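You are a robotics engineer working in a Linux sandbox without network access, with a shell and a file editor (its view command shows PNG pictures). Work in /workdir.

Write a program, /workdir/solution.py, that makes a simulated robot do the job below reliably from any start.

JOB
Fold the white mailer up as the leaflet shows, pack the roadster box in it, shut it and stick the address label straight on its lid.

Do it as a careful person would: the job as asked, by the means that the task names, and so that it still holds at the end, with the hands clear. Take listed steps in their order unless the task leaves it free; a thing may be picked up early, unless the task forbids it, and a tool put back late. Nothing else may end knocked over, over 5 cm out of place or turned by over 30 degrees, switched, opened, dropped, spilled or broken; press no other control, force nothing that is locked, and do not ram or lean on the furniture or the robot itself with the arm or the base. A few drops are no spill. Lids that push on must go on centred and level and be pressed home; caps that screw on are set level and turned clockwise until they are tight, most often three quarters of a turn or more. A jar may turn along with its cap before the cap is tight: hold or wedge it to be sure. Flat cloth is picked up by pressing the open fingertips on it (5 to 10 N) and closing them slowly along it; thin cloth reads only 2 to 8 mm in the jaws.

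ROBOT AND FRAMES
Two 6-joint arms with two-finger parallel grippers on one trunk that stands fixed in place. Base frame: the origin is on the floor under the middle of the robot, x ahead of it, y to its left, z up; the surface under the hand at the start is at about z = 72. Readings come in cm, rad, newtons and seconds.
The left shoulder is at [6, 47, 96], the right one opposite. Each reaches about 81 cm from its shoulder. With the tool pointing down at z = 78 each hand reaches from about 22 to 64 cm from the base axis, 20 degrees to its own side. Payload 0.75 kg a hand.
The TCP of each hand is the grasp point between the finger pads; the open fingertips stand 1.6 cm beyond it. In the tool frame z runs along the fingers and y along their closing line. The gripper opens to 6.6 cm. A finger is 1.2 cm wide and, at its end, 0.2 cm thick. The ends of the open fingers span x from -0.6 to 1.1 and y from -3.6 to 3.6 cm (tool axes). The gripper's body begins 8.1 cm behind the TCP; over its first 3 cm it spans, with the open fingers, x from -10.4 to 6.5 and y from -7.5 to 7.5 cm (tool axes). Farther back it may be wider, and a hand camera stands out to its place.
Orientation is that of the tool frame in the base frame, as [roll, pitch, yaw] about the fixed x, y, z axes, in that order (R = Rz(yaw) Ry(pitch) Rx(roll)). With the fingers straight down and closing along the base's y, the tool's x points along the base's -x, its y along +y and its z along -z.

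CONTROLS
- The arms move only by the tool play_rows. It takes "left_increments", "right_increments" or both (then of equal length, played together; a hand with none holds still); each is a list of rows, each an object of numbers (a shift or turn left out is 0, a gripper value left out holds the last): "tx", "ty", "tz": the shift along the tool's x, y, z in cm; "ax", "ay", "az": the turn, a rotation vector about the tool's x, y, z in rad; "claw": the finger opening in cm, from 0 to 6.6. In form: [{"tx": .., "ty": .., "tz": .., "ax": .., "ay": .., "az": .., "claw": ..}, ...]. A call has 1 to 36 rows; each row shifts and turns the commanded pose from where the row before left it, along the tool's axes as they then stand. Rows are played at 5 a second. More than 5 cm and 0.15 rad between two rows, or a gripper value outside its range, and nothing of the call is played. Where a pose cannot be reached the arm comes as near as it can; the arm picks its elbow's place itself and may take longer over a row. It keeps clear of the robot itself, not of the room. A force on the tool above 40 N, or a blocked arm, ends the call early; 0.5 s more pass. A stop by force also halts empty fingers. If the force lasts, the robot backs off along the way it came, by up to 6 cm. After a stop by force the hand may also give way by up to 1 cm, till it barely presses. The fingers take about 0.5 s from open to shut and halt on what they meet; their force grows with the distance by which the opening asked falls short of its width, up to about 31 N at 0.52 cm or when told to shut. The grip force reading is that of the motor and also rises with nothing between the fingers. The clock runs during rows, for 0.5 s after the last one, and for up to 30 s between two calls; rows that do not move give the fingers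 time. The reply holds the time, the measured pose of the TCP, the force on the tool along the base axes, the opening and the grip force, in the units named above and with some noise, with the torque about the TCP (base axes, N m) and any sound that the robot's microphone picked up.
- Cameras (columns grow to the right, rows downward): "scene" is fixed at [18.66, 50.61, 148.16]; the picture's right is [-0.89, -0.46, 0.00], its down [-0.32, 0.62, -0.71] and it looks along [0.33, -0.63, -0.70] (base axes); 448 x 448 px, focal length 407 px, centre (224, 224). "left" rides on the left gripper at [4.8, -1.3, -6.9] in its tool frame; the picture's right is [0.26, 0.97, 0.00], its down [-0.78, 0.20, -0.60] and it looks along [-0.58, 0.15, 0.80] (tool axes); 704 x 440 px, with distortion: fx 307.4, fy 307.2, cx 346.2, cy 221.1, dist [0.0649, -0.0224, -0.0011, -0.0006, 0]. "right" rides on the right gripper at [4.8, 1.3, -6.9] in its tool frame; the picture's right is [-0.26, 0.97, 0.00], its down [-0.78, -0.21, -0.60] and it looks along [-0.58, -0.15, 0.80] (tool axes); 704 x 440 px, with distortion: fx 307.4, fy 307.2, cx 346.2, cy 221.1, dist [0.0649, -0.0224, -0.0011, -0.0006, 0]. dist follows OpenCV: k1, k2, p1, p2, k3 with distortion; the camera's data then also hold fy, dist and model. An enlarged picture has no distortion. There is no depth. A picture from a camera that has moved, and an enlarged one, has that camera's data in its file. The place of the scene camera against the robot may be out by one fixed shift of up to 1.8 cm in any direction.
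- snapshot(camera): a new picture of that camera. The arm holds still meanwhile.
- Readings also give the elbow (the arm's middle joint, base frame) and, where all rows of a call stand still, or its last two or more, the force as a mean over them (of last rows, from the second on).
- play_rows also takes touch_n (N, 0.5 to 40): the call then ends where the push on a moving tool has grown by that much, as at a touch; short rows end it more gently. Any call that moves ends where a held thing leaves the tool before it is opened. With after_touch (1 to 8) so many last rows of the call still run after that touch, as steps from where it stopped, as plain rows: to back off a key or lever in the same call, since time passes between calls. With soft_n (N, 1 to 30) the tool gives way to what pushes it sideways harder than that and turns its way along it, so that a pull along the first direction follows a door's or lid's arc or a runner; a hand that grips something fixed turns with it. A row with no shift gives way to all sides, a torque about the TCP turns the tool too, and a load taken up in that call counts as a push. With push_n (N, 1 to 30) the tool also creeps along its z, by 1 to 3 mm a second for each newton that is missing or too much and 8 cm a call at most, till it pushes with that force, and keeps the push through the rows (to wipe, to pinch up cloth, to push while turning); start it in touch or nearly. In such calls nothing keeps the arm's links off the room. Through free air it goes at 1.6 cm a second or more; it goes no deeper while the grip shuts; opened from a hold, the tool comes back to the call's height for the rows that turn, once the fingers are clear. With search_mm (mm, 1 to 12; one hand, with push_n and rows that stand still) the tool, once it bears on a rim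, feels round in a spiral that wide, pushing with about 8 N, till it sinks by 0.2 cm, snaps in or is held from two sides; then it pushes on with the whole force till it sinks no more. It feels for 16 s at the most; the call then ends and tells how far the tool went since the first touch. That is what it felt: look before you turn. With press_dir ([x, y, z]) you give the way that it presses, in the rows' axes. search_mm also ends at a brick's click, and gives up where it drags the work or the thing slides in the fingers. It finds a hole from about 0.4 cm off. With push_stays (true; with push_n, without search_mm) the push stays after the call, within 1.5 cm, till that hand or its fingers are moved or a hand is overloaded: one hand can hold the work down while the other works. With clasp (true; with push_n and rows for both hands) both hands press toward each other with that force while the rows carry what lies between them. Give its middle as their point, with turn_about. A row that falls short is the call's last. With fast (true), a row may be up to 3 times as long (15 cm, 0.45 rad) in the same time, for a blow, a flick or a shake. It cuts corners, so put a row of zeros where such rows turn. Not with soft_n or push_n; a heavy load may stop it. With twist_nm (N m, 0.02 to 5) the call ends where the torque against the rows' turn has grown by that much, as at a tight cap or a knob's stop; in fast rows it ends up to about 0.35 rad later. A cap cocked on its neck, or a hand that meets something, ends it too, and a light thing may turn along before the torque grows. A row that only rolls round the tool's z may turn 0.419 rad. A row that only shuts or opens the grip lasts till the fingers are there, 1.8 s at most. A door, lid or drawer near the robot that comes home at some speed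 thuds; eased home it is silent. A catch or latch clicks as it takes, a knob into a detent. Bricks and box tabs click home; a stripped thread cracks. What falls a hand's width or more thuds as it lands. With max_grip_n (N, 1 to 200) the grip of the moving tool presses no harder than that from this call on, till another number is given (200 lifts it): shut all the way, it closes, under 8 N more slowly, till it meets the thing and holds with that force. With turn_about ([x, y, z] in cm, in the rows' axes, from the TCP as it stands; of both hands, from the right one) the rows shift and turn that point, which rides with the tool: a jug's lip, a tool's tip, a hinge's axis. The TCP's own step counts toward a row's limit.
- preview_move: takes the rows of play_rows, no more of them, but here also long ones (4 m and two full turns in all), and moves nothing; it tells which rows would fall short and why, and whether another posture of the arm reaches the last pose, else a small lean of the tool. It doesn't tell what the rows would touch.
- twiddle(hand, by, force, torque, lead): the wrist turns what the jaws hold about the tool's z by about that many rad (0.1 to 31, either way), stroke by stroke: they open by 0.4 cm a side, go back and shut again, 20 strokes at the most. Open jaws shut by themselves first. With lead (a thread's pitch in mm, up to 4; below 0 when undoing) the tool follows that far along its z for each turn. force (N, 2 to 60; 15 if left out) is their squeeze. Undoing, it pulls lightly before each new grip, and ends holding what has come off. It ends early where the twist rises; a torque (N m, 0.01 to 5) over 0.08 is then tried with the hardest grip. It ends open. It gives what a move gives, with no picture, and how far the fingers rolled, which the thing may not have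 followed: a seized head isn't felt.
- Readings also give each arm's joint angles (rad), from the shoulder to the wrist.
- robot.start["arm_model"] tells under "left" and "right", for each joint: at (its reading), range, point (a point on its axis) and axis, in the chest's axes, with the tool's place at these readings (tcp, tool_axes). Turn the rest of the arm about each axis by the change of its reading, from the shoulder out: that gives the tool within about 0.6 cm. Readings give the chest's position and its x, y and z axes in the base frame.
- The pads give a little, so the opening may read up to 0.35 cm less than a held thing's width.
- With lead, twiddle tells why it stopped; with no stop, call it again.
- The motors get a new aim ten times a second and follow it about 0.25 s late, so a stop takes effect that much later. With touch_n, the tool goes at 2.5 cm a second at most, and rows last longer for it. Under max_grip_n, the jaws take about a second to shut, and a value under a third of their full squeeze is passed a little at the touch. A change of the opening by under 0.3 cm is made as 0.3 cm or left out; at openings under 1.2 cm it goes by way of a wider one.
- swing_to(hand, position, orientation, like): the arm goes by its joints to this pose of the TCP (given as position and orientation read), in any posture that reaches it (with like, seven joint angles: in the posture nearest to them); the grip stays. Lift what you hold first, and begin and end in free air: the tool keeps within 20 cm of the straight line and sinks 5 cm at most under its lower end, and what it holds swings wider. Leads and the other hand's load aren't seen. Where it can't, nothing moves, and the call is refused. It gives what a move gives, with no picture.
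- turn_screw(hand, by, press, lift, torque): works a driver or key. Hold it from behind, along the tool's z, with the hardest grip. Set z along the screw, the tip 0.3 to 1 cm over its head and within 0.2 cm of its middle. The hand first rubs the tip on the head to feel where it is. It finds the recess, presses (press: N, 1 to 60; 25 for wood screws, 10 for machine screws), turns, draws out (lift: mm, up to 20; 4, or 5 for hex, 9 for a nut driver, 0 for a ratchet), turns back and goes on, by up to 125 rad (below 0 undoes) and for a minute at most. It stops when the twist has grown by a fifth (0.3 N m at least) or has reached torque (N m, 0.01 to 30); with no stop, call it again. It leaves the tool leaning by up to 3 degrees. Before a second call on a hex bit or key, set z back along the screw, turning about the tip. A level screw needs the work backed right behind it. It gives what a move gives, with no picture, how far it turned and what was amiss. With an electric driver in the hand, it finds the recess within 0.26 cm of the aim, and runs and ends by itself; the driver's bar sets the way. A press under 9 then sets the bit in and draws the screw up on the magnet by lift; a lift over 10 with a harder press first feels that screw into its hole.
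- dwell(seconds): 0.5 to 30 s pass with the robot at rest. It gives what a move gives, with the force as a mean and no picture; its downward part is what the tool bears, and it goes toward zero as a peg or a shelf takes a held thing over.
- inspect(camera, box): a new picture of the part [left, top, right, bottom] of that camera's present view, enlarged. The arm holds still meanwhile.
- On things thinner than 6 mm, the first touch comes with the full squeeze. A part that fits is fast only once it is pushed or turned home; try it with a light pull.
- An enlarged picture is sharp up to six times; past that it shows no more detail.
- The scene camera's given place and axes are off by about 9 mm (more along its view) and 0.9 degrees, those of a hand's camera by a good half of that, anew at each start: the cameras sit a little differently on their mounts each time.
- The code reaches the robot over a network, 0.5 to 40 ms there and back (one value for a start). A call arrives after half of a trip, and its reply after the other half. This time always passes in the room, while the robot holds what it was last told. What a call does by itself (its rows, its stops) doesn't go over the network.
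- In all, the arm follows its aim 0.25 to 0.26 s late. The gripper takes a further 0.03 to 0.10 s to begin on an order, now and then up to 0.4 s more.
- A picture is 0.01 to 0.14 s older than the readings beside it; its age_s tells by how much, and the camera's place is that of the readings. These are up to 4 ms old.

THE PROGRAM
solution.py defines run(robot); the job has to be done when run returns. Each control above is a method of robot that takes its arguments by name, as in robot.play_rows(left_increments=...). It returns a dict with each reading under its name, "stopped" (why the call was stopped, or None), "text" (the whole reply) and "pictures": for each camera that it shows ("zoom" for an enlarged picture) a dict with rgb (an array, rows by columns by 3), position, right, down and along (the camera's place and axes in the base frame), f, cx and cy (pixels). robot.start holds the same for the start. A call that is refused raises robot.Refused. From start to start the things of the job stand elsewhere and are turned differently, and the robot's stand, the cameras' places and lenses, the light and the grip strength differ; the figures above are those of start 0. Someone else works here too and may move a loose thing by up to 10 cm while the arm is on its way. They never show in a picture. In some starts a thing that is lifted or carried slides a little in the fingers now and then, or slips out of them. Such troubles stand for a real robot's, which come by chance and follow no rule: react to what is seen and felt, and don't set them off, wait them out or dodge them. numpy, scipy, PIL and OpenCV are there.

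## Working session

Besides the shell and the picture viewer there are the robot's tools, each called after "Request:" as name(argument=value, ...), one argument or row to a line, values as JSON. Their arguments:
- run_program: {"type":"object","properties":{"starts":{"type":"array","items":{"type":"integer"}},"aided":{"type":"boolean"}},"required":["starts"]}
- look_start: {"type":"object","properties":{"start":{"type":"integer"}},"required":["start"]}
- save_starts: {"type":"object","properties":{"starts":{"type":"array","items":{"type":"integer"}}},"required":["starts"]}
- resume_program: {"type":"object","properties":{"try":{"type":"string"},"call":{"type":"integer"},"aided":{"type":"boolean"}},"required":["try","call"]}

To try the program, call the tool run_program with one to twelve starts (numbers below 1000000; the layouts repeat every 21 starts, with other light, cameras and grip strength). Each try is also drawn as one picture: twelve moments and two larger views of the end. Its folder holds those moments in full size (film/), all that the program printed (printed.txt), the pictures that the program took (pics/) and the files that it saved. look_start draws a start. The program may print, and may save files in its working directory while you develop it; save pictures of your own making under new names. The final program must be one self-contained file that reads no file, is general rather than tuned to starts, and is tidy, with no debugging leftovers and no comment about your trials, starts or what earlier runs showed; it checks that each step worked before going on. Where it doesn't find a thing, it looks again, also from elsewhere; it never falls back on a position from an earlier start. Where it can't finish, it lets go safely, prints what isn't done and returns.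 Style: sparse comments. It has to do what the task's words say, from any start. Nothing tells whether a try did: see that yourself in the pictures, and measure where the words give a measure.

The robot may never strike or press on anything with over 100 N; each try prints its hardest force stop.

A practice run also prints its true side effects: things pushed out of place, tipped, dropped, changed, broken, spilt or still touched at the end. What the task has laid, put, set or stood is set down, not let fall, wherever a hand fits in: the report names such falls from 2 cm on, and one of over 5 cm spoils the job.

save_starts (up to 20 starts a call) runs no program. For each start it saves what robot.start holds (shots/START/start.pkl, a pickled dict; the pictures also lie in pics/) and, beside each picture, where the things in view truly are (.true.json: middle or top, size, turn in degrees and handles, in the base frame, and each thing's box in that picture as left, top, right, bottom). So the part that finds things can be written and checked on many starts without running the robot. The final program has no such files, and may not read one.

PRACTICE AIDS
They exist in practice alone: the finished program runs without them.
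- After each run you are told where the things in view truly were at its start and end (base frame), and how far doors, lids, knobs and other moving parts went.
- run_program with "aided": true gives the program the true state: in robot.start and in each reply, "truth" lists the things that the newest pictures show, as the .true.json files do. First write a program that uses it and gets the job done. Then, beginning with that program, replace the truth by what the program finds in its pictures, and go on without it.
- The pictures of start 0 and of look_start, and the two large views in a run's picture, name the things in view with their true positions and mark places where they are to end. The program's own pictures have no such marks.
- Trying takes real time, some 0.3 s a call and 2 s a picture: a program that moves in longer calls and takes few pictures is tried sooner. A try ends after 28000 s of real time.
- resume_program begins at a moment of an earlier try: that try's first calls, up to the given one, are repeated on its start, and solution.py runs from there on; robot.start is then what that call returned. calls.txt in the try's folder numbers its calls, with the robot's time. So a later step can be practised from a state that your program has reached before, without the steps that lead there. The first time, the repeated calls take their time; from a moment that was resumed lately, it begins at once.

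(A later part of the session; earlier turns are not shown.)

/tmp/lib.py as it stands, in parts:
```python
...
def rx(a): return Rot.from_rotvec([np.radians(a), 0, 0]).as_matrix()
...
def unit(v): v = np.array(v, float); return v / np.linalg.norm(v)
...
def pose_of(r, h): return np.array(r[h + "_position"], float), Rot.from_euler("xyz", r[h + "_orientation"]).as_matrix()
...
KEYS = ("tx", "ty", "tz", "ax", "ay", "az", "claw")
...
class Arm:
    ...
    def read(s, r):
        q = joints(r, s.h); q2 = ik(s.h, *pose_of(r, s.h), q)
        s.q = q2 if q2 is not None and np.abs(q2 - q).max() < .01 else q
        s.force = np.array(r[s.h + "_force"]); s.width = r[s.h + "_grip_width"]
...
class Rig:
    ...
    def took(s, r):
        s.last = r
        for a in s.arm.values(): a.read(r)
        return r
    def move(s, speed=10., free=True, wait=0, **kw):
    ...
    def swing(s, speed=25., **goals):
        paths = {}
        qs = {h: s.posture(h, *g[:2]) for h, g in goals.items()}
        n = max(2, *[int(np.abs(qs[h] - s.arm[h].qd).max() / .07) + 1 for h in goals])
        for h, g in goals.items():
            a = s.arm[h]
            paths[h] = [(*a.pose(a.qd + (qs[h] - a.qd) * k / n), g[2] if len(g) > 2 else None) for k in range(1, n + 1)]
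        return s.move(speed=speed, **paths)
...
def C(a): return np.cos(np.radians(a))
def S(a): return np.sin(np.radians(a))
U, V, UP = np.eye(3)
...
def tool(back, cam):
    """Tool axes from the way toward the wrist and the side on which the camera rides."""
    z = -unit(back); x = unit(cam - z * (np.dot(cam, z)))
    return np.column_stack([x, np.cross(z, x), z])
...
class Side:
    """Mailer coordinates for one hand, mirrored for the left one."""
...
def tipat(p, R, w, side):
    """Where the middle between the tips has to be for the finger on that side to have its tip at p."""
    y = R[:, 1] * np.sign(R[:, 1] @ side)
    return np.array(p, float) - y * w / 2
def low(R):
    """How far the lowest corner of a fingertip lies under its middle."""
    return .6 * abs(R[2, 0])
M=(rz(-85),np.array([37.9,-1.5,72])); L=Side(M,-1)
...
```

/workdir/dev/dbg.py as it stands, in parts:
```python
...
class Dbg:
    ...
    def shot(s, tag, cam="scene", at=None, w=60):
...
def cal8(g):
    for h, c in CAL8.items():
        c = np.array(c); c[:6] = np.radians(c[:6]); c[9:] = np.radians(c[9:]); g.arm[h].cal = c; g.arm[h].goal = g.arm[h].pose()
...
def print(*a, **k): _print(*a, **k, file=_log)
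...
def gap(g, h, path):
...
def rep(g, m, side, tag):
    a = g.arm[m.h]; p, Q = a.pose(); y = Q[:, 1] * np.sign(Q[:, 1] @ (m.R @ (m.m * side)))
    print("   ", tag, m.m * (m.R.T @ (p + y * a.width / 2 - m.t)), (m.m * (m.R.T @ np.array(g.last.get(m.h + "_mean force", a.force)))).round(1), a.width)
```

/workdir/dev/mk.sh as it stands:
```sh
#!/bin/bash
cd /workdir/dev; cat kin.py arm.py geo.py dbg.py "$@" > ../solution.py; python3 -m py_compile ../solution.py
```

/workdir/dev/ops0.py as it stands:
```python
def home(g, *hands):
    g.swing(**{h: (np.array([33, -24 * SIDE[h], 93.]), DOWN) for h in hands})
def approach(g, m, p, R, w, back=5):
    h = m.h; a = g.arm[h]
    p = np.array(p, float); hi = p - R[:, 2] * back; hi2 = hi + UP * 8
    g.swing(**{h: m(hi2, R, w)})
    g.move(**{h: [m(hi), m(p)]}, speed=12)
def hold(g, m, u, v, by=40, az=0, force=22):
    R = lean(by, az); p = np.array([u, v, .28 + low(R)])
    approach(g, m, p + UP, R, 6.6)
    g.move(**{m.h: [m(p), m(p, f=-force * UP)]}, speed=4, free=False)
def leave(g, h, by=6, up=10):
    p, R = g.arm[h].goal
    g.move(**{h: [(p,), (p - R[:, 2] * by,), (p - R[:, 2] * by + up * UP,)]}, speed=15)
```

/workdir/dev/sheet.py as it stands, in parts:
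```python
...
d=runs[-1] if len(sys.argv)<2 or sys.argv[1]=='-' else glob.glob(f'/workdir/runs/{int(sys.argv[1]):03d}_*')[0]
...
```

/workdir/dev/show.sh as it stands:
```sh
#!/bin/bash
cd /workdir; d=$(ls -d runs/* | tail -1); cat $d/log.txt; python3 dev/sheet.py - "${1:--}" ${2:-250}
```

View /workdir/start0/pics/000_scene.png

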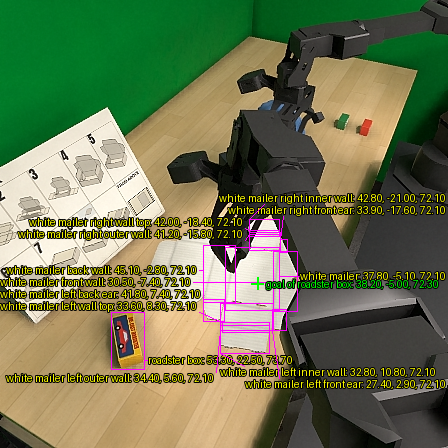

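```bash
cd /workdir; cat dev/sheet.py; cat > dev/e5.py <<'EOF'

def pry(g, d, m, E, n, rad, G, tilt, roll, top, speed, cam):
    h = m.h; E = np.array([*E, 0.]); n = unit([*n, 0]); t = np.cross(UP, n); t = t * np.sign(t @ cam)
    R = tool(C(roll) * (C(tilt) * UP + S(tilt) * n) + S(roll) * t, t)
    def at(a, out=0, w=5.): return tipat(E + n * (rad * (C(a) - 1) + out) + UP * (rad * S(a) + low(R)), R, w, n) - R[:, 0] * .6 * (roll > 5)
    approach(g, m, at(0, .6, 6.6) + UP, R, 6.6); print(gap(g, h, [m(at(0))]))
    g.move(**{h: [m(at(0, .6, 6.6), f=-2 * UP)]}, speed=3, free=False, wait=1); rep(g, m, n, f"land")
    g.arm[h].claw = 0; F = -.7 * G * n
    ok = g.move(**{h: [m(at(0), f=F - UP)]}, speed=3, free=False, wait=3, max_grip_n=G); rep(g, m, n, f"push")
    ok = ok and g.move(**{h: [m(at(a), f=F + UP) for a in np.linspace(0, top, 5)[1:]]}, speed=speed, free=False); rep(g, m, n, f"lift")
    d.shot(f"pried", at=m(E)[0], w=40)
    g.arm[h].claw = 6.6; g.move(**{h: [m(at(top, 1, 6.6))]}, max_grip_n=200)
def wallpt(sv, u, r, a, off=0):
    return np.array([u, sv * (5.26 + r * C(a) + off * S(a)), .14 + r * S(a) - off * C(a)])
def under(g, d, m, o, sv):
    h = m.h
    R0 = tool([C(33), 0, S(33)], -V)
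    def at(p, R=R0): return m(tipat(p, R, 6.6, -UP), R, 6.6)
    path = [at([15, sv * 8.6, 2]), at([14, sv * 8.6, .5])]
    print(gap(g, h, path)); g.move(**{h: path}, speed=10)
    g.move(**{h: [at([13.5, sv * 8.6, .15])[:3] + (m.R @ -UP,)]}, speed=3, free=False, wait=1); rep(g, m, -UP, "low"); d.shot("low", w=50); d.shot("low", cam=h)
    for u in (12, 10.5, 9.5, 9.0):
        g.move(**{h: [at([u, sv * 9.4, .17])]}, speed=4, free=False, wait=2); rep(g, m, -UP, f"in {u}"); d.shot(f"in {u}", w=50)
    for a, u in ((8, 8.8), (16, 8.2), (30, 7.6), (45, 7.6), (60, 7.6)):
        R = rx(sv * a * .6) @ R0
        p = wallpt(sv, u, 4.1, a, .15 + .6 * S(.4 * a))
        g.move(**{h: [at(p, R)]}, speed=4, free=False, wait=3); rep(g, m, -UP, f"up {a} {p}"); rep(g, o, V, "   holder"); d.shot(f"up {a}", w=50)
    g.move(**{h: [at(p + [1, sv * 2, -1], R)]}, speed=4, free=False); leave(g, h, 6, 6); d.shot("let go")
def run(robot):
    g = Rig(robot); cal8(g); d = Dbg(g)
    home(g, "left", "right"); d.shot("start")
    m, o = Side(d.M(), 1), Side(d.M(), -1)
    hold(g, o, 0, 0, 35, 0, 16)
    for sv in (-1, 1):
        pry(g, d, Side(d.M(), 1), (13.17, 7 * sv), (1, 0), 4.67, 6, 15, 0, 32, 3, -V)
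        under(g, d, Side(d.M(), 1), o, sv)
    home(g, m.h); leave(g, o.h); home(g, o.h); d.shot("free")
EOF
dev/mk.sh ops0.py e5.py
```

```text
import sys,glob
from PIL import Image
runs=sorted(glob.glob('/workdir/runs/*'))
d=runs[-1] if len(sys.argv)<2 or sys.argv[1]=='-' else glob.glob(f'/workdir/runs/{int(sys.argv[1]):03d}_*')[0]
fs=sorted(glob.glob(d+'/d[0-9]*.png'))
if len(sys.argv)>2 and sys.argv[2]!='-': fs=[fs[i] for i in eval('list('+sys.argv[2]+')') if i<len(fs)]
H=int(sys.argv[3]) if len(sys.argv)>3 else 300
ims=[Image.open(f) for f in fs]; ims=[i.resize((int(i.width*H/i.height),H),Image.LANCZOS) for i in ims]
x=y=0;pos=[]
for i in ims:
    if x+i.width>1500: x=0;y+=H
    pos.append((x,y));x+=i.width
W=Image.new('RGB',(max(p[0]+i.width for p,i in zip(pos,ims)),y+H))
for p,i in zip(pos,ims): W.paste(i,p)
W.save('/workdir/v/a.png'); print(d,W.size)
```

Request:
run_program(
  starts=[8],
  aided=true,
)

```text
start 8: the program ran to its end; ended at 96 s after 73 calls; force stops 1, the hardest at 40 N; side effects: none; picture: runs/024_start8/film.png
truly, at the start (base frame, cm): white mailer middle [37.9, -1.5, 72.1], turned -85.0 degrees; roadster box middle [53.6, 31.9, 73.7], turned 41.0 degrees; white mailer inside top [38.3, -1.5, 72.3], turned -85.0 degrees; address label middle [52.9, -34.6, 79.5], turned -79.0 degrees; white mailer left outer wall middle [36.9, 9.7, 72.1], turned to -0.0 degrees (shut 90.0, open 0.0); white mailer left wall top middle [36.6, 12.4, 72.1], turned to 0.0 degrees (shut 90.0, open 0.0); white mailer left front ear middle [29.4, 8.5, 72.1], turned to -0.0 degrees (shut 90.0, open 0.0); white mailer left inner wall middle [36.4, 15.1, 72.1], turned to 0.0 degrees (shut 90.0, open 0.0); white mailer left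 back ear middle [44.4, 9.9, 72.1], turned to 0.0 degrees (shut 90.0, open 0.0); white mailer right front ear middle [31.3, -12.9, 72.1], turned to -0.0 degrees (shut 90.0, open 0.0); white mailer front wall middle [30.3, -2.2, 72.1], turned to 0.0 degrees (shut 90.0, open 0.0); white mailer right outer wall middle [38.9, -12.7, 72.1], turned to -0.0 degrees (shut 90.0, open 0.0); white mailer right wall top middle [39.1, -15.4, 72.1], turned to 0.0 degrees (shut 90.0, open 0.0); white mailer right inner wall middle [39.4, -18.1, 72.1], turned to 0.0 degrees (shut 90.0, open 0.0); white mailer back wall middle [45.5, -0.8, 72.1], turned to -0.0 degrees (shut 90.0, open 0.0); white mailer left lid wing middle [52.2, 9.2, 72.1], turned to 0.0 degrees (shut 90.0, open 0.0)
truly, at the end (base frame, cm): white mailer middle [37.0, 2.1, 72.2], turned -92.0 degrees; roadster box middle [53.6, 31.9, 73.7], turned 41.0 degrees; white mailer inside top [37.4, 2.1, 72.3], turned -92.0 degrees; address label middle [52.9, -34.6, 79.5], turned -79.0 degrees; white mailer left inner wall middle [37.6, 18.7, 72.2], turned to -0.0 degrees (shut 90.0, open 0.0); white mailer right inner wall middle [36.5, -14.6, 72.2], turned to -0.0 degrees (shut 90.0, open 0.0); white mailer left wall top middle [37.5, 16.1, 72.2], turned to -0.0 degrees (shut 90.0, open 0.0); white mailer right wall top middle [36.6, -11.9, 72.2], turned to -0.0 degrees (shut 90.0, open 0.0); white mailer left front ear middle [29.9, 13.1, 72.2], turned to 0.0 degrees (shut 90.0, open 0.0); white mailer left outer wall middle [37.4, 13.3, 72.2], turned to 0.1 degrees (shut 90.0, open 0.0); white mailer right front ear middle [29.2, -8.0, 73.5], turned to 36.7 degrees (shut 90.0, open 0.0); white mailer right outer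 wall middle [36.6, -9.2, 72.2], turned to 0.0 degrees (shut 90.0, open 0.0); white mailer left back ear middle [44.9, 12.6, 72.2], turned to 0.4 degrees (shut 90.0, open 0.0); white mailer right back ear middle [44.2, -8.9, 72.2], turned to 0.0 degrees (shut 90.0, open 0.0); label feeder middle [57.1, -33.7, 75.7], turned -79.0 degrees; white mailer front wall middle [29.4, 2.3, 72.2], turned to 1.2 degrees (shut 90.0, open 0.0)
truly, parts that move: white mailer left outer wall turns from 90 (shut) to 0 (open) degrees: -0 at the start, -0 to 0.4 on the way, 0.1 at the end; white mailer left wall top turns from 90 (shut) to 0 (open) degrees: 0 at the start, 0 to 0 on the way, -0 at the end; white mailer left front ear turns from 90 (shut) to 0 (open) degrees: -0 at the start, -0 to -0 on the way, 0 at the end; white mailer left inner wall turns from 90 (shut) to 0 (open) degrees: 0 at the start, 0 to 0 on the way, -0 at the end; white mailer left back ear turns from 90 (shut) to 0 (open) degrees: 0 at the start, 0 to 0.4 on the way, 0.4 at the end; white mailer right front ear turns from 90 (shut) to 0 (open) degrees: -0 at the start, -0 to 71 on the way, 36.7 at the end; white mailer front wall turns from 90 (shut) to 0 (open) degrees: 0 at the start, 0 to 6.9 on the way, 1.2 at the end; white mailer right outer wall turns from 90 (shut) to 0 (open) degrees: -0 at the start, -0.1 to -0 on the way, 0 at the end
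```

```bash
cd /workdir; dev/show.sh
```

```text
[0] start:  M=[37.9, -1.5, 72.1] -85.0 t0
gap 4.1 body z 6.7 q4..6 [0.4 0.5 0.4] [0.4 0.5 0.4]
    land [13.76 -6.93  0.17] [ 6.9 -3.7 12. ] 6.61
    push [13.34 -6.88  0.18] [ 8.5 -2.9 13.6] 4.97
    lift [12.76 -7.01  2.31] [11.2 -2.8  0.6] 4.38
[1] pried: RFE=26 M=[37.9, -1.5, 72.1] -85.0 t0
gap 11.4 body z 1.5 q4..6 [ 1.8  0.9 -1.3] [ 1.8  0.9 -1.3]
    low [13.48 -8.5   0.29] [ 8.4 -5.2 11.2] 6.47
[2] low: RFE=6 M=[37.9, -1.5, 72.1] -85.0 t0
[3] low: RFE=6 M=[37.9, -1.5, 72.1] -85.0 t0
STOP stopped in row 5 (right hand): the force on the tool passed its limit at 40 N (the readings are from after the stop); the commanded pose is now the measured one
    in 12 [12.79 -8.35  0.3 ] [15.9  2.3 13. ] 6.54
[4] in 12: RFE=9 M=[37.9, -1.5, 72.1] -85.0 t0
    in 10.5 [10.64 -8.78  0.44] [ 2.7 -2.5  2.7] 6.58
[5] in 10.5: RFE=20 M=[37.9, -1.5, 72.1] -85.0 t0
    in 9.5 [ 9.67 -8.75  0.48] [ 3.5 -2.8  2.4] 6.58
[6] in 9.5: RFE=25 M=[37.9, -1.5, 72.1] -85.0 t0
    in 9.0 [ 9.18 -8.79  0.38] [ 4.  -2.9  2.2] 6.58
[7] in 9.0: FW=1 RFE=26 M=[37.9, -1.4, 72.2] -86.0 t0
    up 8 [ 8.8  -9.35  0.53] [ 9.01 -8.84  0.7 ] [ 3.6 -3.8  1.7] 6.58
       holder [-0.06  3.42  0.71] [0.8 0.4 2.1] 6.61
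[8] up 8: FW=3 RFE=32 M=[37.9, -1.4, 72.2] -86.0 t0
    up 16 [ 8.2  -9.26  1.06] [ 8.64 -8.88  0.97] [ 5.5 -4.9  1.1] 6.61
       holder [-0.03  3.53  0.71] [2.1 0.8 3.7] 6.61
[9] up 16: FW=7 RFE=35 M=[38.0, -1.3, 72.2] -87.0 t0
    up 30 [ 7.6  -8.95  1.95] [ 7.74 -8.52  2.07] [ 2.7 -4.3  1.9] 6.58
       holder [-0.02  3.53  0.73] [-0.1  1.2  1.4] 6.58
[10] up 30: FW=2 RFE=71 M=[38.1, -0.6, 72.2] -90.0 t0
    up 45 [ 7.6 -8.4  2.8] [ 7.68 -7.91  3.13] [ 2.2 -4.5  2.3] 6.58
       holder [-0.02  3.54  0.72] [-0.3  0.8  0.7] 6.61
[11] up 45: FW=2 RFE=69 M=[38.1, -0.2, 72.2] -91.0 t0
    up 60 [ 7.6  -7.65  3.49] [ 7.64 -7.12  3.78] [ 2.1 -4.8  2.6] 6.58
       holder [-0.03  3.53  0.72] [-0.1  0.8  0.2] 6.61
[12] up 60: FW=2 RFE=69 M=[38.2, 0.2, 72.2] -92.0 t0
[13] let go: FW=1 RFE=37 M=[38.0, 0.8, 72.1] -95.0 t0
gap 2.3 body z 6.7 q4..6 [0.3 0.7 0.6] [0.3 0.7 0.6]
    land [13.64  7.45  0.28] [ 1.4 -1.5  2.7] 6.54
    push [12.59  7.45  0.38] [0.9 1.7 1.5] 4.48
    lift [9.96 6.86 3.25] [ 0.8 -0.8 -3. ] 0.84
[14] pried: FW=1 RBE=1 RFE=37 M=[37.6, 1.6, 72.1] -91.0 t0
gap 8.9 body z 1.5 q4..6 [ 1.5  0.8 -0.8] [ 1.5  0.9 -0.8]
    low [13.5   8.92  0.37] [ 5.8 -6.   7.8] 6.58
[15] low: FW=1 RBE=1 RFE=37 M=[37.6, 1.6, 72.1] -91.0 t0
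[16] low: FW=1 RBE=1 RFE=37 M=[37.6, 1.6, 72.1] -91.0 t0
    in 12 [12.21  9.81  0.38] [ 6.6 -5.2  6.1] 6.58
[17] in 12: FW=1 RBE=1 RFE=37 M=[37.6, 1.6, 72.1] -91.0 t0
    in 10.5 [10.5   9.72  0.37] [ 3.9 -2.9  3.8] 6.58
[18] in 10.5: FW=1 RBE=1 RFE=37 M=[37.3, 1.6, 72.1] -93.0 t0
    in 9.5 [9.66 9.82 0.36] [ 5.8 -4.9  5.5] 6.58
[19] in 9.5: FW=1 RBE=1 RFE=37 M=[37.3, 1.6, 72.1] -93.0 t0
    in 9.0 [9.06 9.82 0.37] [ 4.3 -3.5  4.4] 6.58
[20] in 9.0: FW=1 RFE=37 M=[37.2, 1.8, 72.1] -92.0 t0
    up 8 [8.8  9.35 0.53] [8.96 9.68 0.42] [-2.9  5.8 -4. ] 6.61
       holder [-0.09  3.36  0.7 ] [ 0.2 -0.5  0.7] 6.61
[21] up 8: FW=1 RFE=37 M=[37.0, 2.1, 72.2] -92.0 t0
    up 16 [8.2  9.26 1.06] [8.28 9.56 0.91] [-2.7  4.8 -4.5] 6.61
       holder [-0.09  3.36  0.7 ] [-0.2 -0.1  0.3] 6.61
[22] up 16: FW=1 RFE=37 M=[37.0, 2.1, 72.2] -92.0 t0
    up 30 [7.6  8.95 1.95] [7.67 9.19 1.8 ] [-3.   4.4 -4.8] 6.61
       holder [-0.09  3.36  0.7 ] [ 0.1 -0.1  0.2] 6.61
[23] up 30: FW=1 RFE=37 M=[37.0, 2.1, 72.2] -92.0 t0
    up 45 [7.6 8.4 2.8] [7.58 8.64 2.79] [-3.2  4.3 -4.5] 6.61
       holder [-0.09  3.36  0.7 ] [ 0.1 -0.   0.6] 6.61
[24] up 45: FW=1 RFE=37 M=[37.0, 2.1, 72.2] -92.0 t0
    up 60 [7.6  7.65 3.49] [7.5  7.88 3.6 ] [-3.1  4.  -4.4] 6.61
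       holder [-0.09  3.36  0.7 ] [ 0.  -0.2  0.3] 6.61
[25] up 60: FW=1 RFE=37 M=[37.0, 2.1, 72.2] -92.0 t0
[26] let go: FW=1 RFE=37 M=[37.0, 2.1, 72.2] -92.0 t0
[27] free: FW=1 RFE=37 M=[37.0, 2.1, 72.2] -92.0 t0
/workdir/runs/024_start8 (1500, 1500)
```

```bash
cd /workdir; cat > dev/e6.py <<'EOF'
def run(robot):
    g = Rig(robot); cal8(g); d = Dbg(g)
    home(g, "left", "right")
    r = robot.preview_move(right_increments=[{"tx": 1}]); print(r)
    r = robot.preview_move(right_increments=[{"tz": 100}]); print(r)
    a = g.arm["right"]
    R = tool([0, -C(33), S(33)], -U)
    g.swing(right=(np.array([33, -24, 80.]), R))
    g.move(right=[(np.array([33, -24, 75.6]), R)])
    print(a.cmd[0], pose_of(g.last, "right")[0])
    r = g.took(robot.play_rows(right_increments=[dict(zip(KEYS, map(float, R.T @ [0, 0, -.2])))] * 10, touch_n=3)); print(r["text"])
    r = g.took(robot.dwell(seconds=1)); print(r["text"])
    r = robot.preview_move(right_increments=[{"tx": 0}]); print(r)
    r = g.took(robot.play_rows(right_increments=[dict(zip(KEYS, map(float, R.T @ [0, 0, .5])))] * 4)); print(r["text"])
    r = g.took(robot.play_rows(right_increments=[dict(zip(KEYS, map(float, R.T @ [0, 0, -.5])))] * 2)); print(r["text"])
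    r = g.took(robot.play_rows(right_increments=[{}] * 8, push_n=3, press_dir=list(map(float, R.T @ -UP)))); print(r["text"])
    r = g.took(robot.play_rows(right_increments=[dict(zip(KEYS, map(float, R.T @ [0, .4, 0])))] * 10, push_n=2, press_dir=list(map(float, R.T @ -UP)))); print(r["text"])
    r = g.took(robot.play_rows(right_increments=[dict(zip(KEYS, map(float, R.T @ [0, 0, .5])))] * 4)); print(r["text"])
EOF
dev/mk.sh ops0.py e6.py
```

```text
(no output)
```

Request:
run_program(
  starts=[8],
  aided=true,
)

```text
start 8: the program ran to its end; ended at 22 s after 13 calls; force stops 0; side effects: none; picture: runs/025_start8/film.png
truly, at the start (base frame, cm): white mailer middle [37.9, -1.5, 72.1], turned -85.0 degrees; roadster box middle [53.6, 31.9, 73.7], turned 41.0 degrees; white mailer inside top [38.3, -1.5, 72.3], turned -85.0 degrees; address label middle [52.9, -34.6, 79.5], turned -79.0 degrees; white mailer left outer wall middle [36.9, 9.7, 72.1], turned to -0.0 degrees (shut 90.0, open 0.0); white mailer left wall top middle [36.6, 12.4, 72.1], turned to 0.0 degrees (shut 90.0, open 0.0); white mailer left front ear middle [29.4, 8.5, 72.1], turned to -0.0 degrees (shut 90.0, open 0.0); white mailer left inner wall middle [36.4, 15.1, 72.1], turned to 0.0 degrees (shut 90.0, open 0.0); white mailer left back ear middle [44.4, 9.9, 72.1], turned to 0.0 degrees (shut 90.0, open 0.0); white mailer right front ear middle [31.3, -12.9, 72.1], turned to -0.0 degrees (shut 90.0, open 0.0); white mailer front wall middle [30.3, -2.2, 72.1], turned to 0.0 degrees (shut 90.0, open 0.0); white mailer right outer wall middle [38.9, -12.7, 72.1], turned to -0.0 degrees (shut 90.0, open 0.0); white mailer right wall top middle [39.1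, -15.4, 72.1], turned to 0.0 degrees (shut 90.0, open 0.0); white mailer right inner wall middle [39.4, -18.1, 72.1], turned to 0.0 degrees (shut 90.0, open 0.0); white mailer back wall middle [45.5, -0.8, 72.1], turned to -0.0 degrees (shut 90.0, open 0.0); white mailer left lid wing middle [52.2, 9.2, 72.1], turned to 0.0 degrees (shut 90.0, open 0.0)
truly, at the end (base frame, cm): white mailer middle [37.9, -1.5, 72.1], turned -85.0 degrees; roadster box middle [53.6, 31.9, 73.7], turned 41.0 degrees; white mailer inside top [38.3, -1.5, 72.3], turned -85.0 degrees; address label middle [52.9, -34.6, 79.5], turned -79.0 degrees; white mailer right inner wall middle [39.4, -18.1, 72.1], turned to 0.0 degrees (shut 90.0, open 0.0); white mailer right wall top middle [39.1, -15.4, 72.1], turned to 0.0 degrees (shut 90.0, open 0.0); white mailer right front ear middle [31.3, -12.9, 72.1], turned to -0.0 degrees (shut 90.0, open 0.0); white mailer right outer wall middle [38.9, -12.7, 72.1], turned to -0.0 degrees (shut 90.0, open 0.0); white mailer right back ear middle [46.3, -11.5, 72.1], turned to 0.0 degrees (shut 90.0, open 0.0); white mailer front wall middle [30.3, -2.2, 72.1], turned to 0.0 degrees (shut 90.0, open 0.0); white mailer back wall middle [45.5, -0.8, 72.1], turned to -0.0 degrees (shut 90.0, open 0.0); white mailer right lid wing middle [53.9, -9.5, 72.1], turned to 0.0 degrees (shut 90.0, open 0.0); white mailer left inner wall middle [36.4, 15.1, 72.1], turned to 0.0 degrees (shut 90.0, open 0.0); white mailer left wall top middle [36.6, 12.4, 72.1], turned to 0.0 degrees (shut 90.0, open 0.0); white mailer left outer wall middle [36.9, 9.7, 72.1], turned to -0.0 degrees (shut 90.0, open 0.0); label feeder middle [57.1, -33.7, 75.7], turned -79.0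 degrees
truly, parts that move: white mailer left outer wall turns from 90 (shut) to 0 (open) degrees: -0 at the start, -0 to -0 on the way, -0 at the end; white mailer left wall top turns from 90 (shut) to 0 (open) degrees: 0 at the start, 0 to 0 on the way, 0 at the end; white mailer left front ear turns from 90 (shut) to 0 (open) degrees: -0 at the start, -0 to -0 on the way, -0 at the end; white mailer left inner wall turns from 90 (shut) to 0 (open) degrees: 0 at the start, 0 to 0 on the way, 0 at the end; white mailer left back ear turns from 90 (shut) to 0 (open) degrees: 0 at the start, 0 to 0 on the way, 0 at the end; white mailer right front ear turns from 90 (shut) to 0 (open) degrees: -0 at the start, -0 to -0 on the way, -0 at the end; white mailer front wall turns from 90 (shut) to 0 (open) degrees: 0 at the start, 0 to 0 on the way, 0 at the end; white mailer right outer wall turns from 90 (shut) to 0 (open) degrees: -0 at the start, -0 to -0 on the way, -0 at the end
```

```bash
cd /workdir; d=$(ls -d runs/* | tail -1); grep -v '^left\|^chest' $d/log.txt | cut -c1-700
```

```text
{'stopped': None, 'text': 'every row is in reach', 'every row is in reach': '', 'truth': [{'name': 'white mailer', 'centre': [37.9, -1.5, 72.1], 'size': [17.6, 10.5, 0.3], 'yaw': -85.0, 'tilt': 0, 'foot_top_z': [72.0, 72.3]}, {'name': 'roadster box', 'centre': [53.6, 31.9, 73.7], 'size': [10.0, 4.4, 3.4], 'yaw': 41.0, 'tilt': 0, 'foot_top_z': [72.0, 75.4]}, {'name': 'white mailer inside', 'top': [38.3, -1.5, 72.3], 'size': [13.2, 7.8], 'yaw': -85.0}, {'name': 'address label', 'centre': [52.9, -34.6, 79.5], 'size': [6.0, 8.0, 0.0], 'yaw': -79.0, 'tilt': 0, 'foot_top_z': [79.4, 79.6]}, {'name': 'white mailer right inner wall', 'centre': [39.4, -18.1, 72.1], 'handles': [[39.5, -19.7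, 72.1]], 'm
{'stopped': None, 'text': 'right hand would fall short: row 1 (row 1: joint 2 at its end (1 is at the shoulder); short by 55.9 cm and 0.0 rad; no clear posture reaches the last pose from here)', 'right hand would fall short': 'row 1 (row 1: joint 2 at its end (1 is at the shoulder); short by 55.9 cm and 0.0 rad; no clear posture reaches the last pose from here)', 'truth': [{'name': 'white mailer', 'centre': [37.9, -1.5, 72.1], 'size': [17.6, 10.5, 0.3], 'yaw': -85.0, 'tilt': 0, 'foot_top_z': [72.0, 72.3]}, {'name': 'roadster box', 'centre': [53.6, 31.9, 73.7], 'size': [10.0, 4.4, 3.4], 'yaw': 41.0, 'tilt': 0, 'foot_top_z': [72.0, 75.4]}, {'name': 'white mailer inside', 'top': [38.3, -1.5, 72
[ 32.52 -25.23  75.55] [ 32.51 -25.    75.99]
t: 11.8
right_position: [32.56, -24.98, 75.33]
right_orientation: [2.149, -0.016, -3.135]
right_force: [-0.7, 0.1, 1.9]
right_moment: [-0.14, -0.05, -0.04]
right_grip_width: 6.54
right_gripper_force: 0.0
right_joint angles: [0.194, 0.663, 0.0, 2.337, 1.655, 0.974, -1.384]
right_elbow: [28.71, -42.51, 115.99]
right joints allow a turn about the tool's z of: [4.363, -1.571]
stopped in row 6 (right hand): the force on the tool changed by as much as was asked; the commanded pose now lies on the row's line, as far along as the tool got
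t: 13.4
right_position: [32.53, -24.98, 75.34]
right_orientation: [2.15, -0.021, -3.133]
right_force: [-0.8, -0.2, 0.9]
right_mean force: [-0.33, -0.59, 1.74]
right_moment: [-0.02, -0.03, -0.06]
right_grip_width: 6.58
right_gripper_force: 0.1
right_joint angles: [0.194, 0.663, 0.0, 2.335, 1.648, 0.974, -1.377]
right_elbow: [28.71, -42.51, 115.99]
{'stopped': None, 'text': 'every row is in reach', 'every row is in reach': '', 'truth': [{'name': 'white mailer', 'centre': [37.9, -1.5, 72.1], 'size': [17.6, 10.5, 0.3], 'yaw': -85.0, 'tilt': 0, 'foot_top_z': [72.0, 72.3]}, {'name': 'roadster box', 'centre': [53.6, 31.9, 73.7], 'size': [10.0, 4.4, 3.4], 'yaw': 41.0, 'tilt': 0, 'foot_top_z': [72.0, 75.4]}, {'name': 'white mailer inside', 'top': [38.3, -1.5, 72.3], 'size': [13.2, 7.8], 'yaw': -85.0}, {'name': 'address label', 'centre': [52.9, -34.6, 79.5], 'size': [6.0, 8.0, 0.0], 'yaw': -79.0, 'tilt': 0, 'foot_top_z': [79.4, 79.6]}, {'name': 'white mailer right inner wall', 'centre': [39.4, -18.1, 72.1], 'handles': [[39.5, -19.7, 72.1]], 'm
t: 14.8
right_position: [32.5, -24.91, 76.73]
right_orientation: [2.15, -0.032, -3.13]
right_force: [3.0, 0.5, -4.4]
right_moment: [0.1, 0.01, -0.01]
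right_grip_width: 6.61
right_gripper_force: 0.0
right_joint angles: [0.197, 0.611, 0.0, 2.346, 1.609, 0.974, -1.311]
right_elbow: [27.71, -42.69, 117.1]
right joints allow a turn about the tool's z of: [4.363, -1.745]
t: 15.7
right_position: [32.67, -24.87, 76.7]
right_orientation: [2.149, -0.014, -3.128]
right_force: [-0.7, -0.2, 3.2]
right_moment: [0.02, 0.05, 0.06]
right_grip_width: 6.61
right_gripper_force: 0.1
right_joint angles: [0.197, 0.614, 0.0, 2.346, 1.621, 0.974, -1.337]
right_elbow: [27.71, -42.69, 117.1]
right joints allow a turn about the tool's z of: [4.363, -1.571]
t: 17.9
right_position: [32.53, -24.92, 75.66]
right_orientation: [2.15, -0.017, -3.127]
right_force: [-3.1, -1.7, 3.4]
right_mean force: [-2.29, -0.95, 3.05]
right_moment: [0.05, -0.01, 0.01]
right_grip_width: 6.61
right_gripper_force: 0.0
right_joint angles: [0.197, 0.651, 0.0, 2.339, 1.641, 0.974, -1.368]
right_elbow: [28.49, -42.5, 116.22]
right joints allow a turn about the tool's z of: [4.363, -1.571]
t: 20.4
right_position: [32.12, -21.12, 75.36]
right_orientation: [2.154, -0.031, -3.128]
right_force: [-2.7, -1.0, -0.3]
right_moment: [0.12, 0.04, 0.07]
right_grip_width: 6.61
right_gripper_force: 0.1
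right_joint angles: [0.332, 0.665, 0.0, 2.307, 1.754, 0.948, -1.333]
right_elbow: [27.92, -39.39, 115.9]
right joints allow a turn about the tool's z of: [4.363, -1.745]
t: 21.8
right_position: [32.42, -20.86, 76.99]
right_orientation: [2.152, -0.033, -3.128]
right_force: [3.1, 1.0, -4.6]
right_moment: [0.09, 0.0, 0.03]
right_grip_width: 6.61
right_gripper_force: 0.0
right_joint angles: [0.335, 0.609, 0.0, 2.311, 1.719, 0.941, -1.269]
right_elbow: [26.8, -39.71, 117.22]
right joints allow a turn about the tool's z of: [4.189, -1.745]
```

```bash
cd /workdir; python3 - <<'EOF'
s=open('dev/e5.py').read()
s=s.replace("at([14, sv * 8.6, .5])]","at([14.3, sv * 8.6, .6])]")
s=s.replace("[at([13.5, sv * 8.6, .15])[:3] + (m.R @ -UP,)]","[at([13.5, sv * 8.6, .42])]").replace("sv * 9.4, .17]","sv * 9.4, .42]").replace("; d.shot(\"low\", cam=h)","")
s=s.replace("for u in (12, 10.5, 9.5, 9.0):","for u in (11, 9.0):").replace("4.67, 6, 15, 0, 32, 3","4.67, 6, 15, 0, 42, 3")
s=s.replace("((8, 8.8), (16, 8.2), (30, 7.6), (45, 7.6), (60, 7.6))","((8, 8.6), (14, 8.0), (22, 7.2), (45, 7), (70, 7), (90, 7), (110, 7))")
s=s.replace("rx(sv * a * .6)","rx(sv * a * .7)").replace("S(.4 * a)","S(.3 * a)")
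s=s.replace("hold(g, o, 0, 0, 35, 0, 16)","hold(g, o, -2, 0, 40, 0, 16)").replace("for sv in (-1, 1)","for sv in (-1,)")
s=s.replace("p + [1, sv * 2, -1]","wallpt(sv, 7, 4.1, 40, 1)")
open('dev/e5.py','w').write(s)
EOF
dev/mk.sh ops0.py e5.py
```

```text
(no output)
```

Request:
run_program(
  starts=[8],
  aided=true,
)

```text
start 8: the program ran to its end; ended at 62 s after 40 calls; force stops 3, the hardest at 45 N; side effects: none; picture: runs/026_start8/film.png
truly, at the start (base frame, cm): white mailer middle [37.9, -1.5, 72.1], turned -85.0 degrees; roadster box middle [53.6, 31.9, 73.7], turned 41.0 degrees; white mailer inside top [38.3, -1.5, 72.3], turned -85.0 degrees; address label middle [52.9, -34.6, 79.5], turned -79.0 degrees; white mailer left outer wall middle [36.9, 9.7, 72.1], turned to -0.0 degrees (shut 90.0, open 0.0); white mailer left wall top middle [36.6, 12.4, 72.1], turned to 0.0 degrees (shut 90.0, open 0.0); white mailer left front ear middle [29.4, 8.5, 72.1], turned to -0.0 degrees (shut 90.0, open 0.0); white mailer left inner wall middle [36.4, 15.1, 72.1], turned to 0.0 degrees (shut 90.0, open 0.0); white mailer left back ear middle [44.4, 9.9, 72.1], turned to 0.0 degrees (shut 90.0, open 0.0); white mailer right front ear middle [31.3, -12.9, 72.1], turned to -0.0 degrees (shut 90.0, open 0.0); white mailer front wall middle [30.3, -2.2, 72.1], turned to 0.0 degrees (shut 90.0, open 0.0); white mailer right outer wall middle [38.9, -12.7, 72.1], turned to -0.0 degrees (shut 90.0, open 0.0); white mailer right wall top middle [39.1, -15.4, 72.1], turned to 0.0 degrees (shut 90.0, open 0.0); white mailer right inner wall middle [39.4, -18.1, 72.1], turned to 0.0 degrees (shut 90.0, open 0.0); white mailer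 back wall middle [45.5, -0.8, 72.1], turned to -0.0 degrees (shut 90.0, open 0.0); white mailer left lid wing middle [52.2, 9.2, 72.1], turned to 0.0 degrees (shut 90.0, open 0.0)
truly, at the end (base frame, cm): white mailer middle [38.8, -0.9, 72.1], turned -81.0 degrees; roadster box middle [53.6, 31.9, 73.7], turned 41.0 degrees; white mailer inside top [39.2, -0.8, 72.3], turned -81.0 degrees; address label middle [52.9, -34.6, 79.5], turned -79.0 degrees; white mailer right front ear middle [33.7, -12.4, 74.0], turned to 16.0 degrees (shut 90.0, open 0.0); white mailer left inner wall middle [36.3, 15.6, 72.2], turned to -0.0 degrees (shut 90.0, open 0.0); white mailer right inner wall middle [41.2, -17.4, 72.2], turned to 0.6 degrees (shut 90.0, open 0.0); white mailer left wall top middle [36.7, 12.9, 72.2], turned to -0.0 degrees (shut 90.0, open 0.0); white mailer right wall top middle [40.8, -14.7, 72.2], turned to -0.7 degrees (shut 90.0, open 0.0); white mailer left front ear middle [30.2, 8.7, 73.5], turned to 0.0 degrees (shut 90.0, open 0.0); white mailer left outer wall middle [37.1, 10.2, 72.2], turned to 0.7 degrees (shut 90.0, open 0.0); white mailer right outer wall middle [40.4, -12.0, 72.2], turned to 0.1 degrees (shut 90.0, open 0.0); white mailer left back ear middle [44.6, 10.9, 72.2], turned to 0.7 degrees (shut 90.0, open 0.0); white mailer right back ear middle [47.8, -10.4, 72.2], turned to 0.0 degrees (shut 90.0, open 0.0); label feeder middle [57.1, -33.7, 75.7], turned -79.0 degrees; white mailer front wall middle [31.7, -1.9, 73.6], turned to 37.1 degrees (shut 90.0, open 0.0)
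truly, parts that move: white mailer left outer wall turns from 90 (shut) to 0 (open) degrees: -0 at the start, -0 to 0.7 on the way, 0.7 at the end; white mailer left wall top turns from 90 (shut) to 0 (open) degrees: 0 at the start, 0 to 0 on the way, -0 at the end; white mailer left front ear turns from 90 (shut) to 0 (open) degrees: -0 at the start, -0 to -0 on the way, 0 at the end; white mailer left inner wall turns from 90 (shut) to 0 (open) degrees: 0 at the start, 0 to 0 on the way, -0 at the end; white mailer left back ear turns from 90 (shut) to 0 (open) degrees: 0 at the start, 0 to 0.7 on the way, 0.7 at the end; white mailer right front ear turns from 90 (shut) to 0 (open) degrees: -0 at the start, -0 to 41 on the way, 16 at the end; white mailer front wall turns from 90 (shut) to 0 (open) degrees: 0 at the start, 0 to 59.4 on the way, 37.1 at the end; white mailer right outer wall turns from 90 (shut) to 0 (open) degrees: -0 at the start, -0 to 0.1 on the way, 0.1 at the end
```

```bash
cd /workdir; dev/show.sh
```

```text
[0] start:  M=[37.9, -1.5, 72.1] -85.0 t0
gap 3.6 body z 6.7 q4..6 [0.4 0.5 0.4] [0.4 0.5 0.4]
    land [13.69 -6.92  0.18] [ 6.7 -4.5 10.3] 6.61
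    push [13.35 -6.87  0.19] [ 8.6 -2.7 11.5] 5.08
    lift [12.22 -6.96  3.34] [12.7 -5.2  5.9] 4.69
[1] pried: RFE=41 M=[37.9, -1.5, 72.1] -85.0 t0
gap 10.1 body z 1.6 q4..6 [ 1.8  0.9 -1.3] [ 1.8  0.9 -1.3]
    low [13.34 -8.7   0.47] [ 2.2 -3.   3. ] 6.58
[2] low: RFE=16 M=[37.9, -1.5, 72.1] -85.0 t0
    in 11 [10.89 -9.51  0.4 ] [ 2.5 -2.7  3.3] 6.58
[3] in 11: RFE=19 M=[37.9, -1.5, 72.1] -85.0 t0
    in 9.0 [ 9.17 -9.46  0.28] [ 4.4 -3.   3.5] 6.58
[4] in 9.0: RFE=28 M=[37.9, -1.5, 72.1] -85.0 t0
    up 8 [ 8.6  -9.34  0.54] [ 8.88 -9.4   0.33] [ 3.9 -3.3  2.5] 6.61
       holder [-2.09  3.36  0.67] [ 3.4 -1.1 17.5] 6.58
[5] up 8: FW=2 RFE=31 M=[37.9, -1.5, 72.1] -85.0 t0
    up 14 [ 8.   -9.29  0.94] [ 8.53 -9.35  0.44] [ 7.4 -4.   0.8] 6.61
       holder [-2.09  3.36  0.67] [ 4.1 -1.6 18.2] 6.58
[6] up 14: FW=6 RFE=33 M=[37.9, -1.5, 72.1] -85.0 t0
    up 22 [ 7.2  -9.14  1.47] [ 8.1  -9.37  0.58] [10.6 -5.5 -0.5] 6.61
       holder [-2.08  3.36  0.67] [ 5.3 -1.7 19. ] 6.58
[7] up 22: FW=12 RFE=30 M=[37.9, -1.5, 72.1] -85.0 t0
    up 45 [ 7.   -8.36  2.83] [ 7.78 -9.    1.82] [ 9.9 -7.9 -1.8] 6.61
       holder [-2.06  3.38  0.68] [ 4.7 -1.7 18.3] 6.58
[8] up 45: FW=32 RFE=29 M=[37.9, -1.5, 72.1] -85.0 t0
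    up 70 [ 7.   -7.01  3.87] [ 7.55 -7.48  3.36] [ 10.4 -13.3   6.9] 6.61
       holder [-1.84  3.77  0.7 ] [ 4.1  0.9 16.5] 6.58
[9] up 70: FW=59 RFE=31 M=[38.3, -1.3, 72.2] -84.0 t0
STOP stopped in row 6 (right hand): the force on the tool passed its limit at 40 N (the readings are from after the stop); the commanded pose is now the measured one
    up 90 [ 7.   -5.68  4.24] [ 7.03 -5.54  5.7 ] [-0.9  1.5  5.9] 6.58
       holder [-1.59  4.28  0.68] [ 3.6 -1.5  5.7] 6.61
[10] up 90: FW=37 LBE=1 LOW=1 RFE=16 RIW=1 RWT=-1 M=[38.7, -0.8, 72.1] -81.0 t0
STOP stopped in row 7 (right hand): the force on the tool passed its limit at 40 N (the readings are from after the stop); the commanded pose is now the measured one
    up 110 [ 7.   -4.31  4.16] [ 6.72 -3.35  9.13] [-0.1  2.5  4.9] 6.58
       holder [-1.61  4.27  0.71] [-0.   0.2  1.8] 6.61
[11] up 110: FW=37 LBE=1 LOW=1 RFE=16 RIW=1 RWT=-1 M=[38.7, -0.9, 72.1] -81.0 t0
STOP stopped in row 12 (right hand): the force on the tool passed its limit at 45 N (the readings are from after the stop); the commanded pose is now the measured one
[12] let go: FW=37 LBE=1 LOW=1 RFE=16 RIW=1 RWT=-1 M=[38.8, -0.9, 72.1] -81.0 t0
[13] free: FW=37 LBE=1 LOW=1 RFE=16 RIW=1 RWT=-1 M=[38.8, -0.9, 72.1] -81.0 t0
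/workdir/runs/026_start8 (1500, 750)
```

View /workdir/v/a.png

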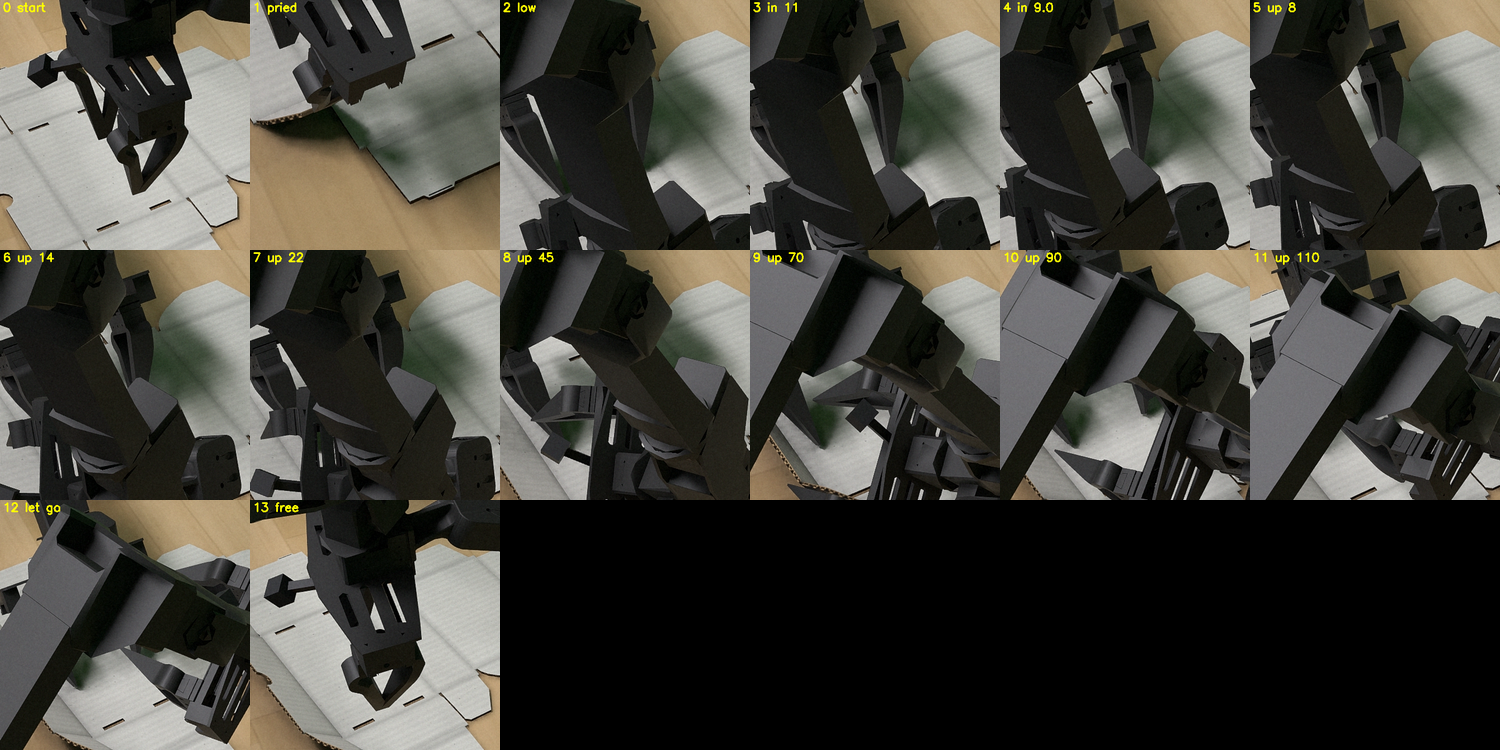

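View /workdir/runs/026_start8/film.png

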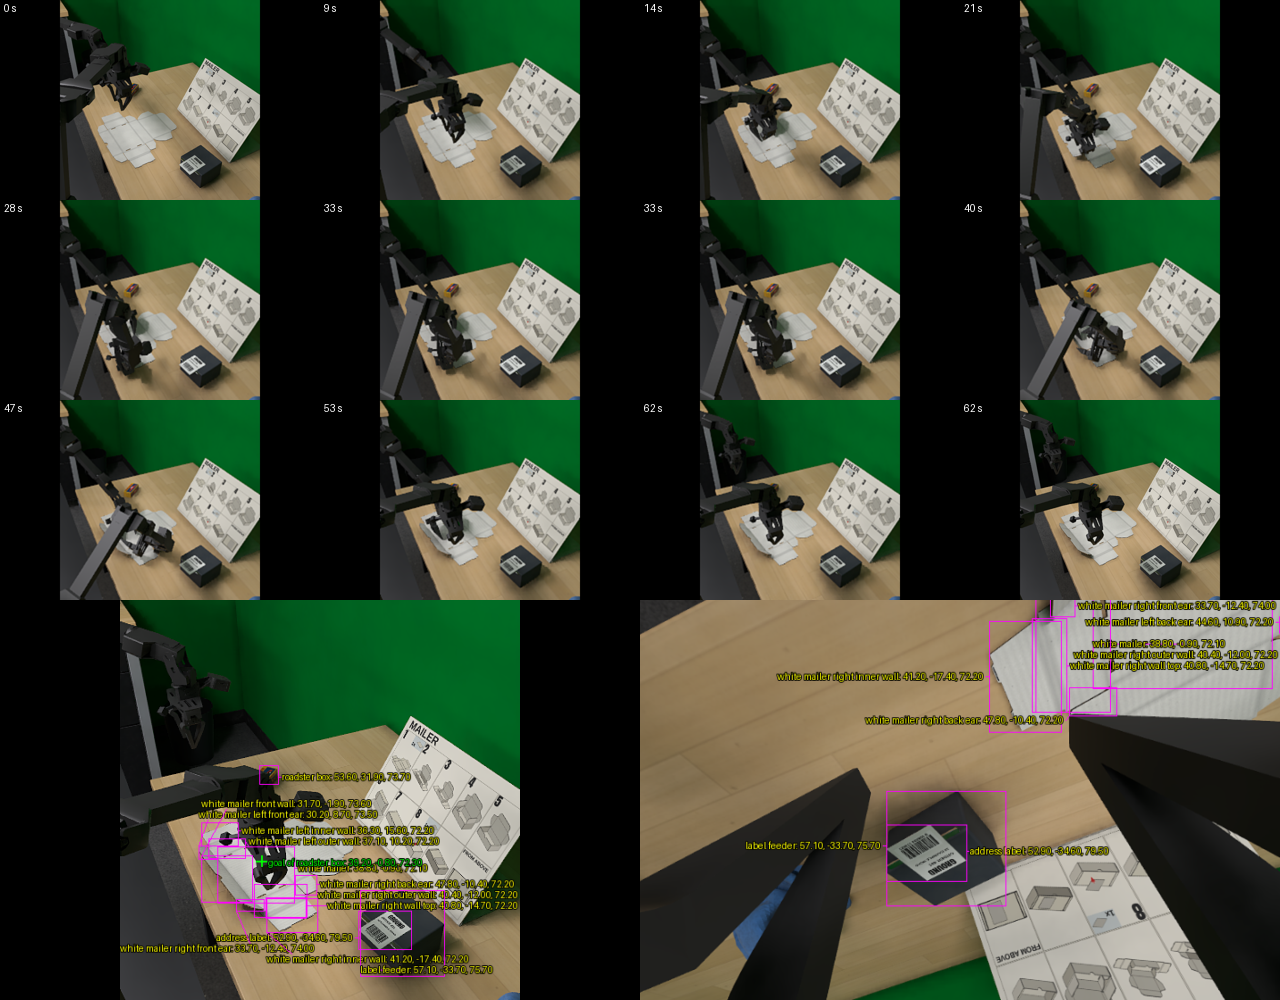

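```bash
cd /workdir; tail -22 runs/026_start8/calls.txt | cut -c1-200; ls runs/026_start8 runs/026_start8/film | head -60
```

```text
19 29.8 s inspect
20 31.5 s play_rows
21 31.5 s inspect
22 33.2 s play_rows
23 33.2 s inspect
24 35.0 s play_rows
25 35.0 s inspect
26 37.5 s play_rows
27 37.6 s inspect
28 40.1 s play_rows
29 40.1 s inspect
30 41.9 s play_rows
31 41.9 s inspect
32 43.9 s play_rows
33 44.0 s inspect
34 47.0 s play_rows
35 48.6 s play_rows
36 48.6 s inspect
37 53.1 s play_rows
38 55.8 s play_rows
39 61.9 s play_rows
40 62.0 s inspect
runs/026_start8:
calls.txt
d000.png
d001.png
d002.png
d003.png
d004.png
d005.png
d006.png
d007.png
d008.png
d009.png
d010.png
d011.png
d012.png
d013.png
film
film.png
log.txt
pics
printed.txt
solution.py

runs/026_start8/film:
00_0s.png
01_9s.png
02_14s.png
03_21s.png
04_28s.png
05_33s.png
06_33s.png
07_40s.png
08_47s.png
09_53s.png
10_62s.png
11_62s.png
```

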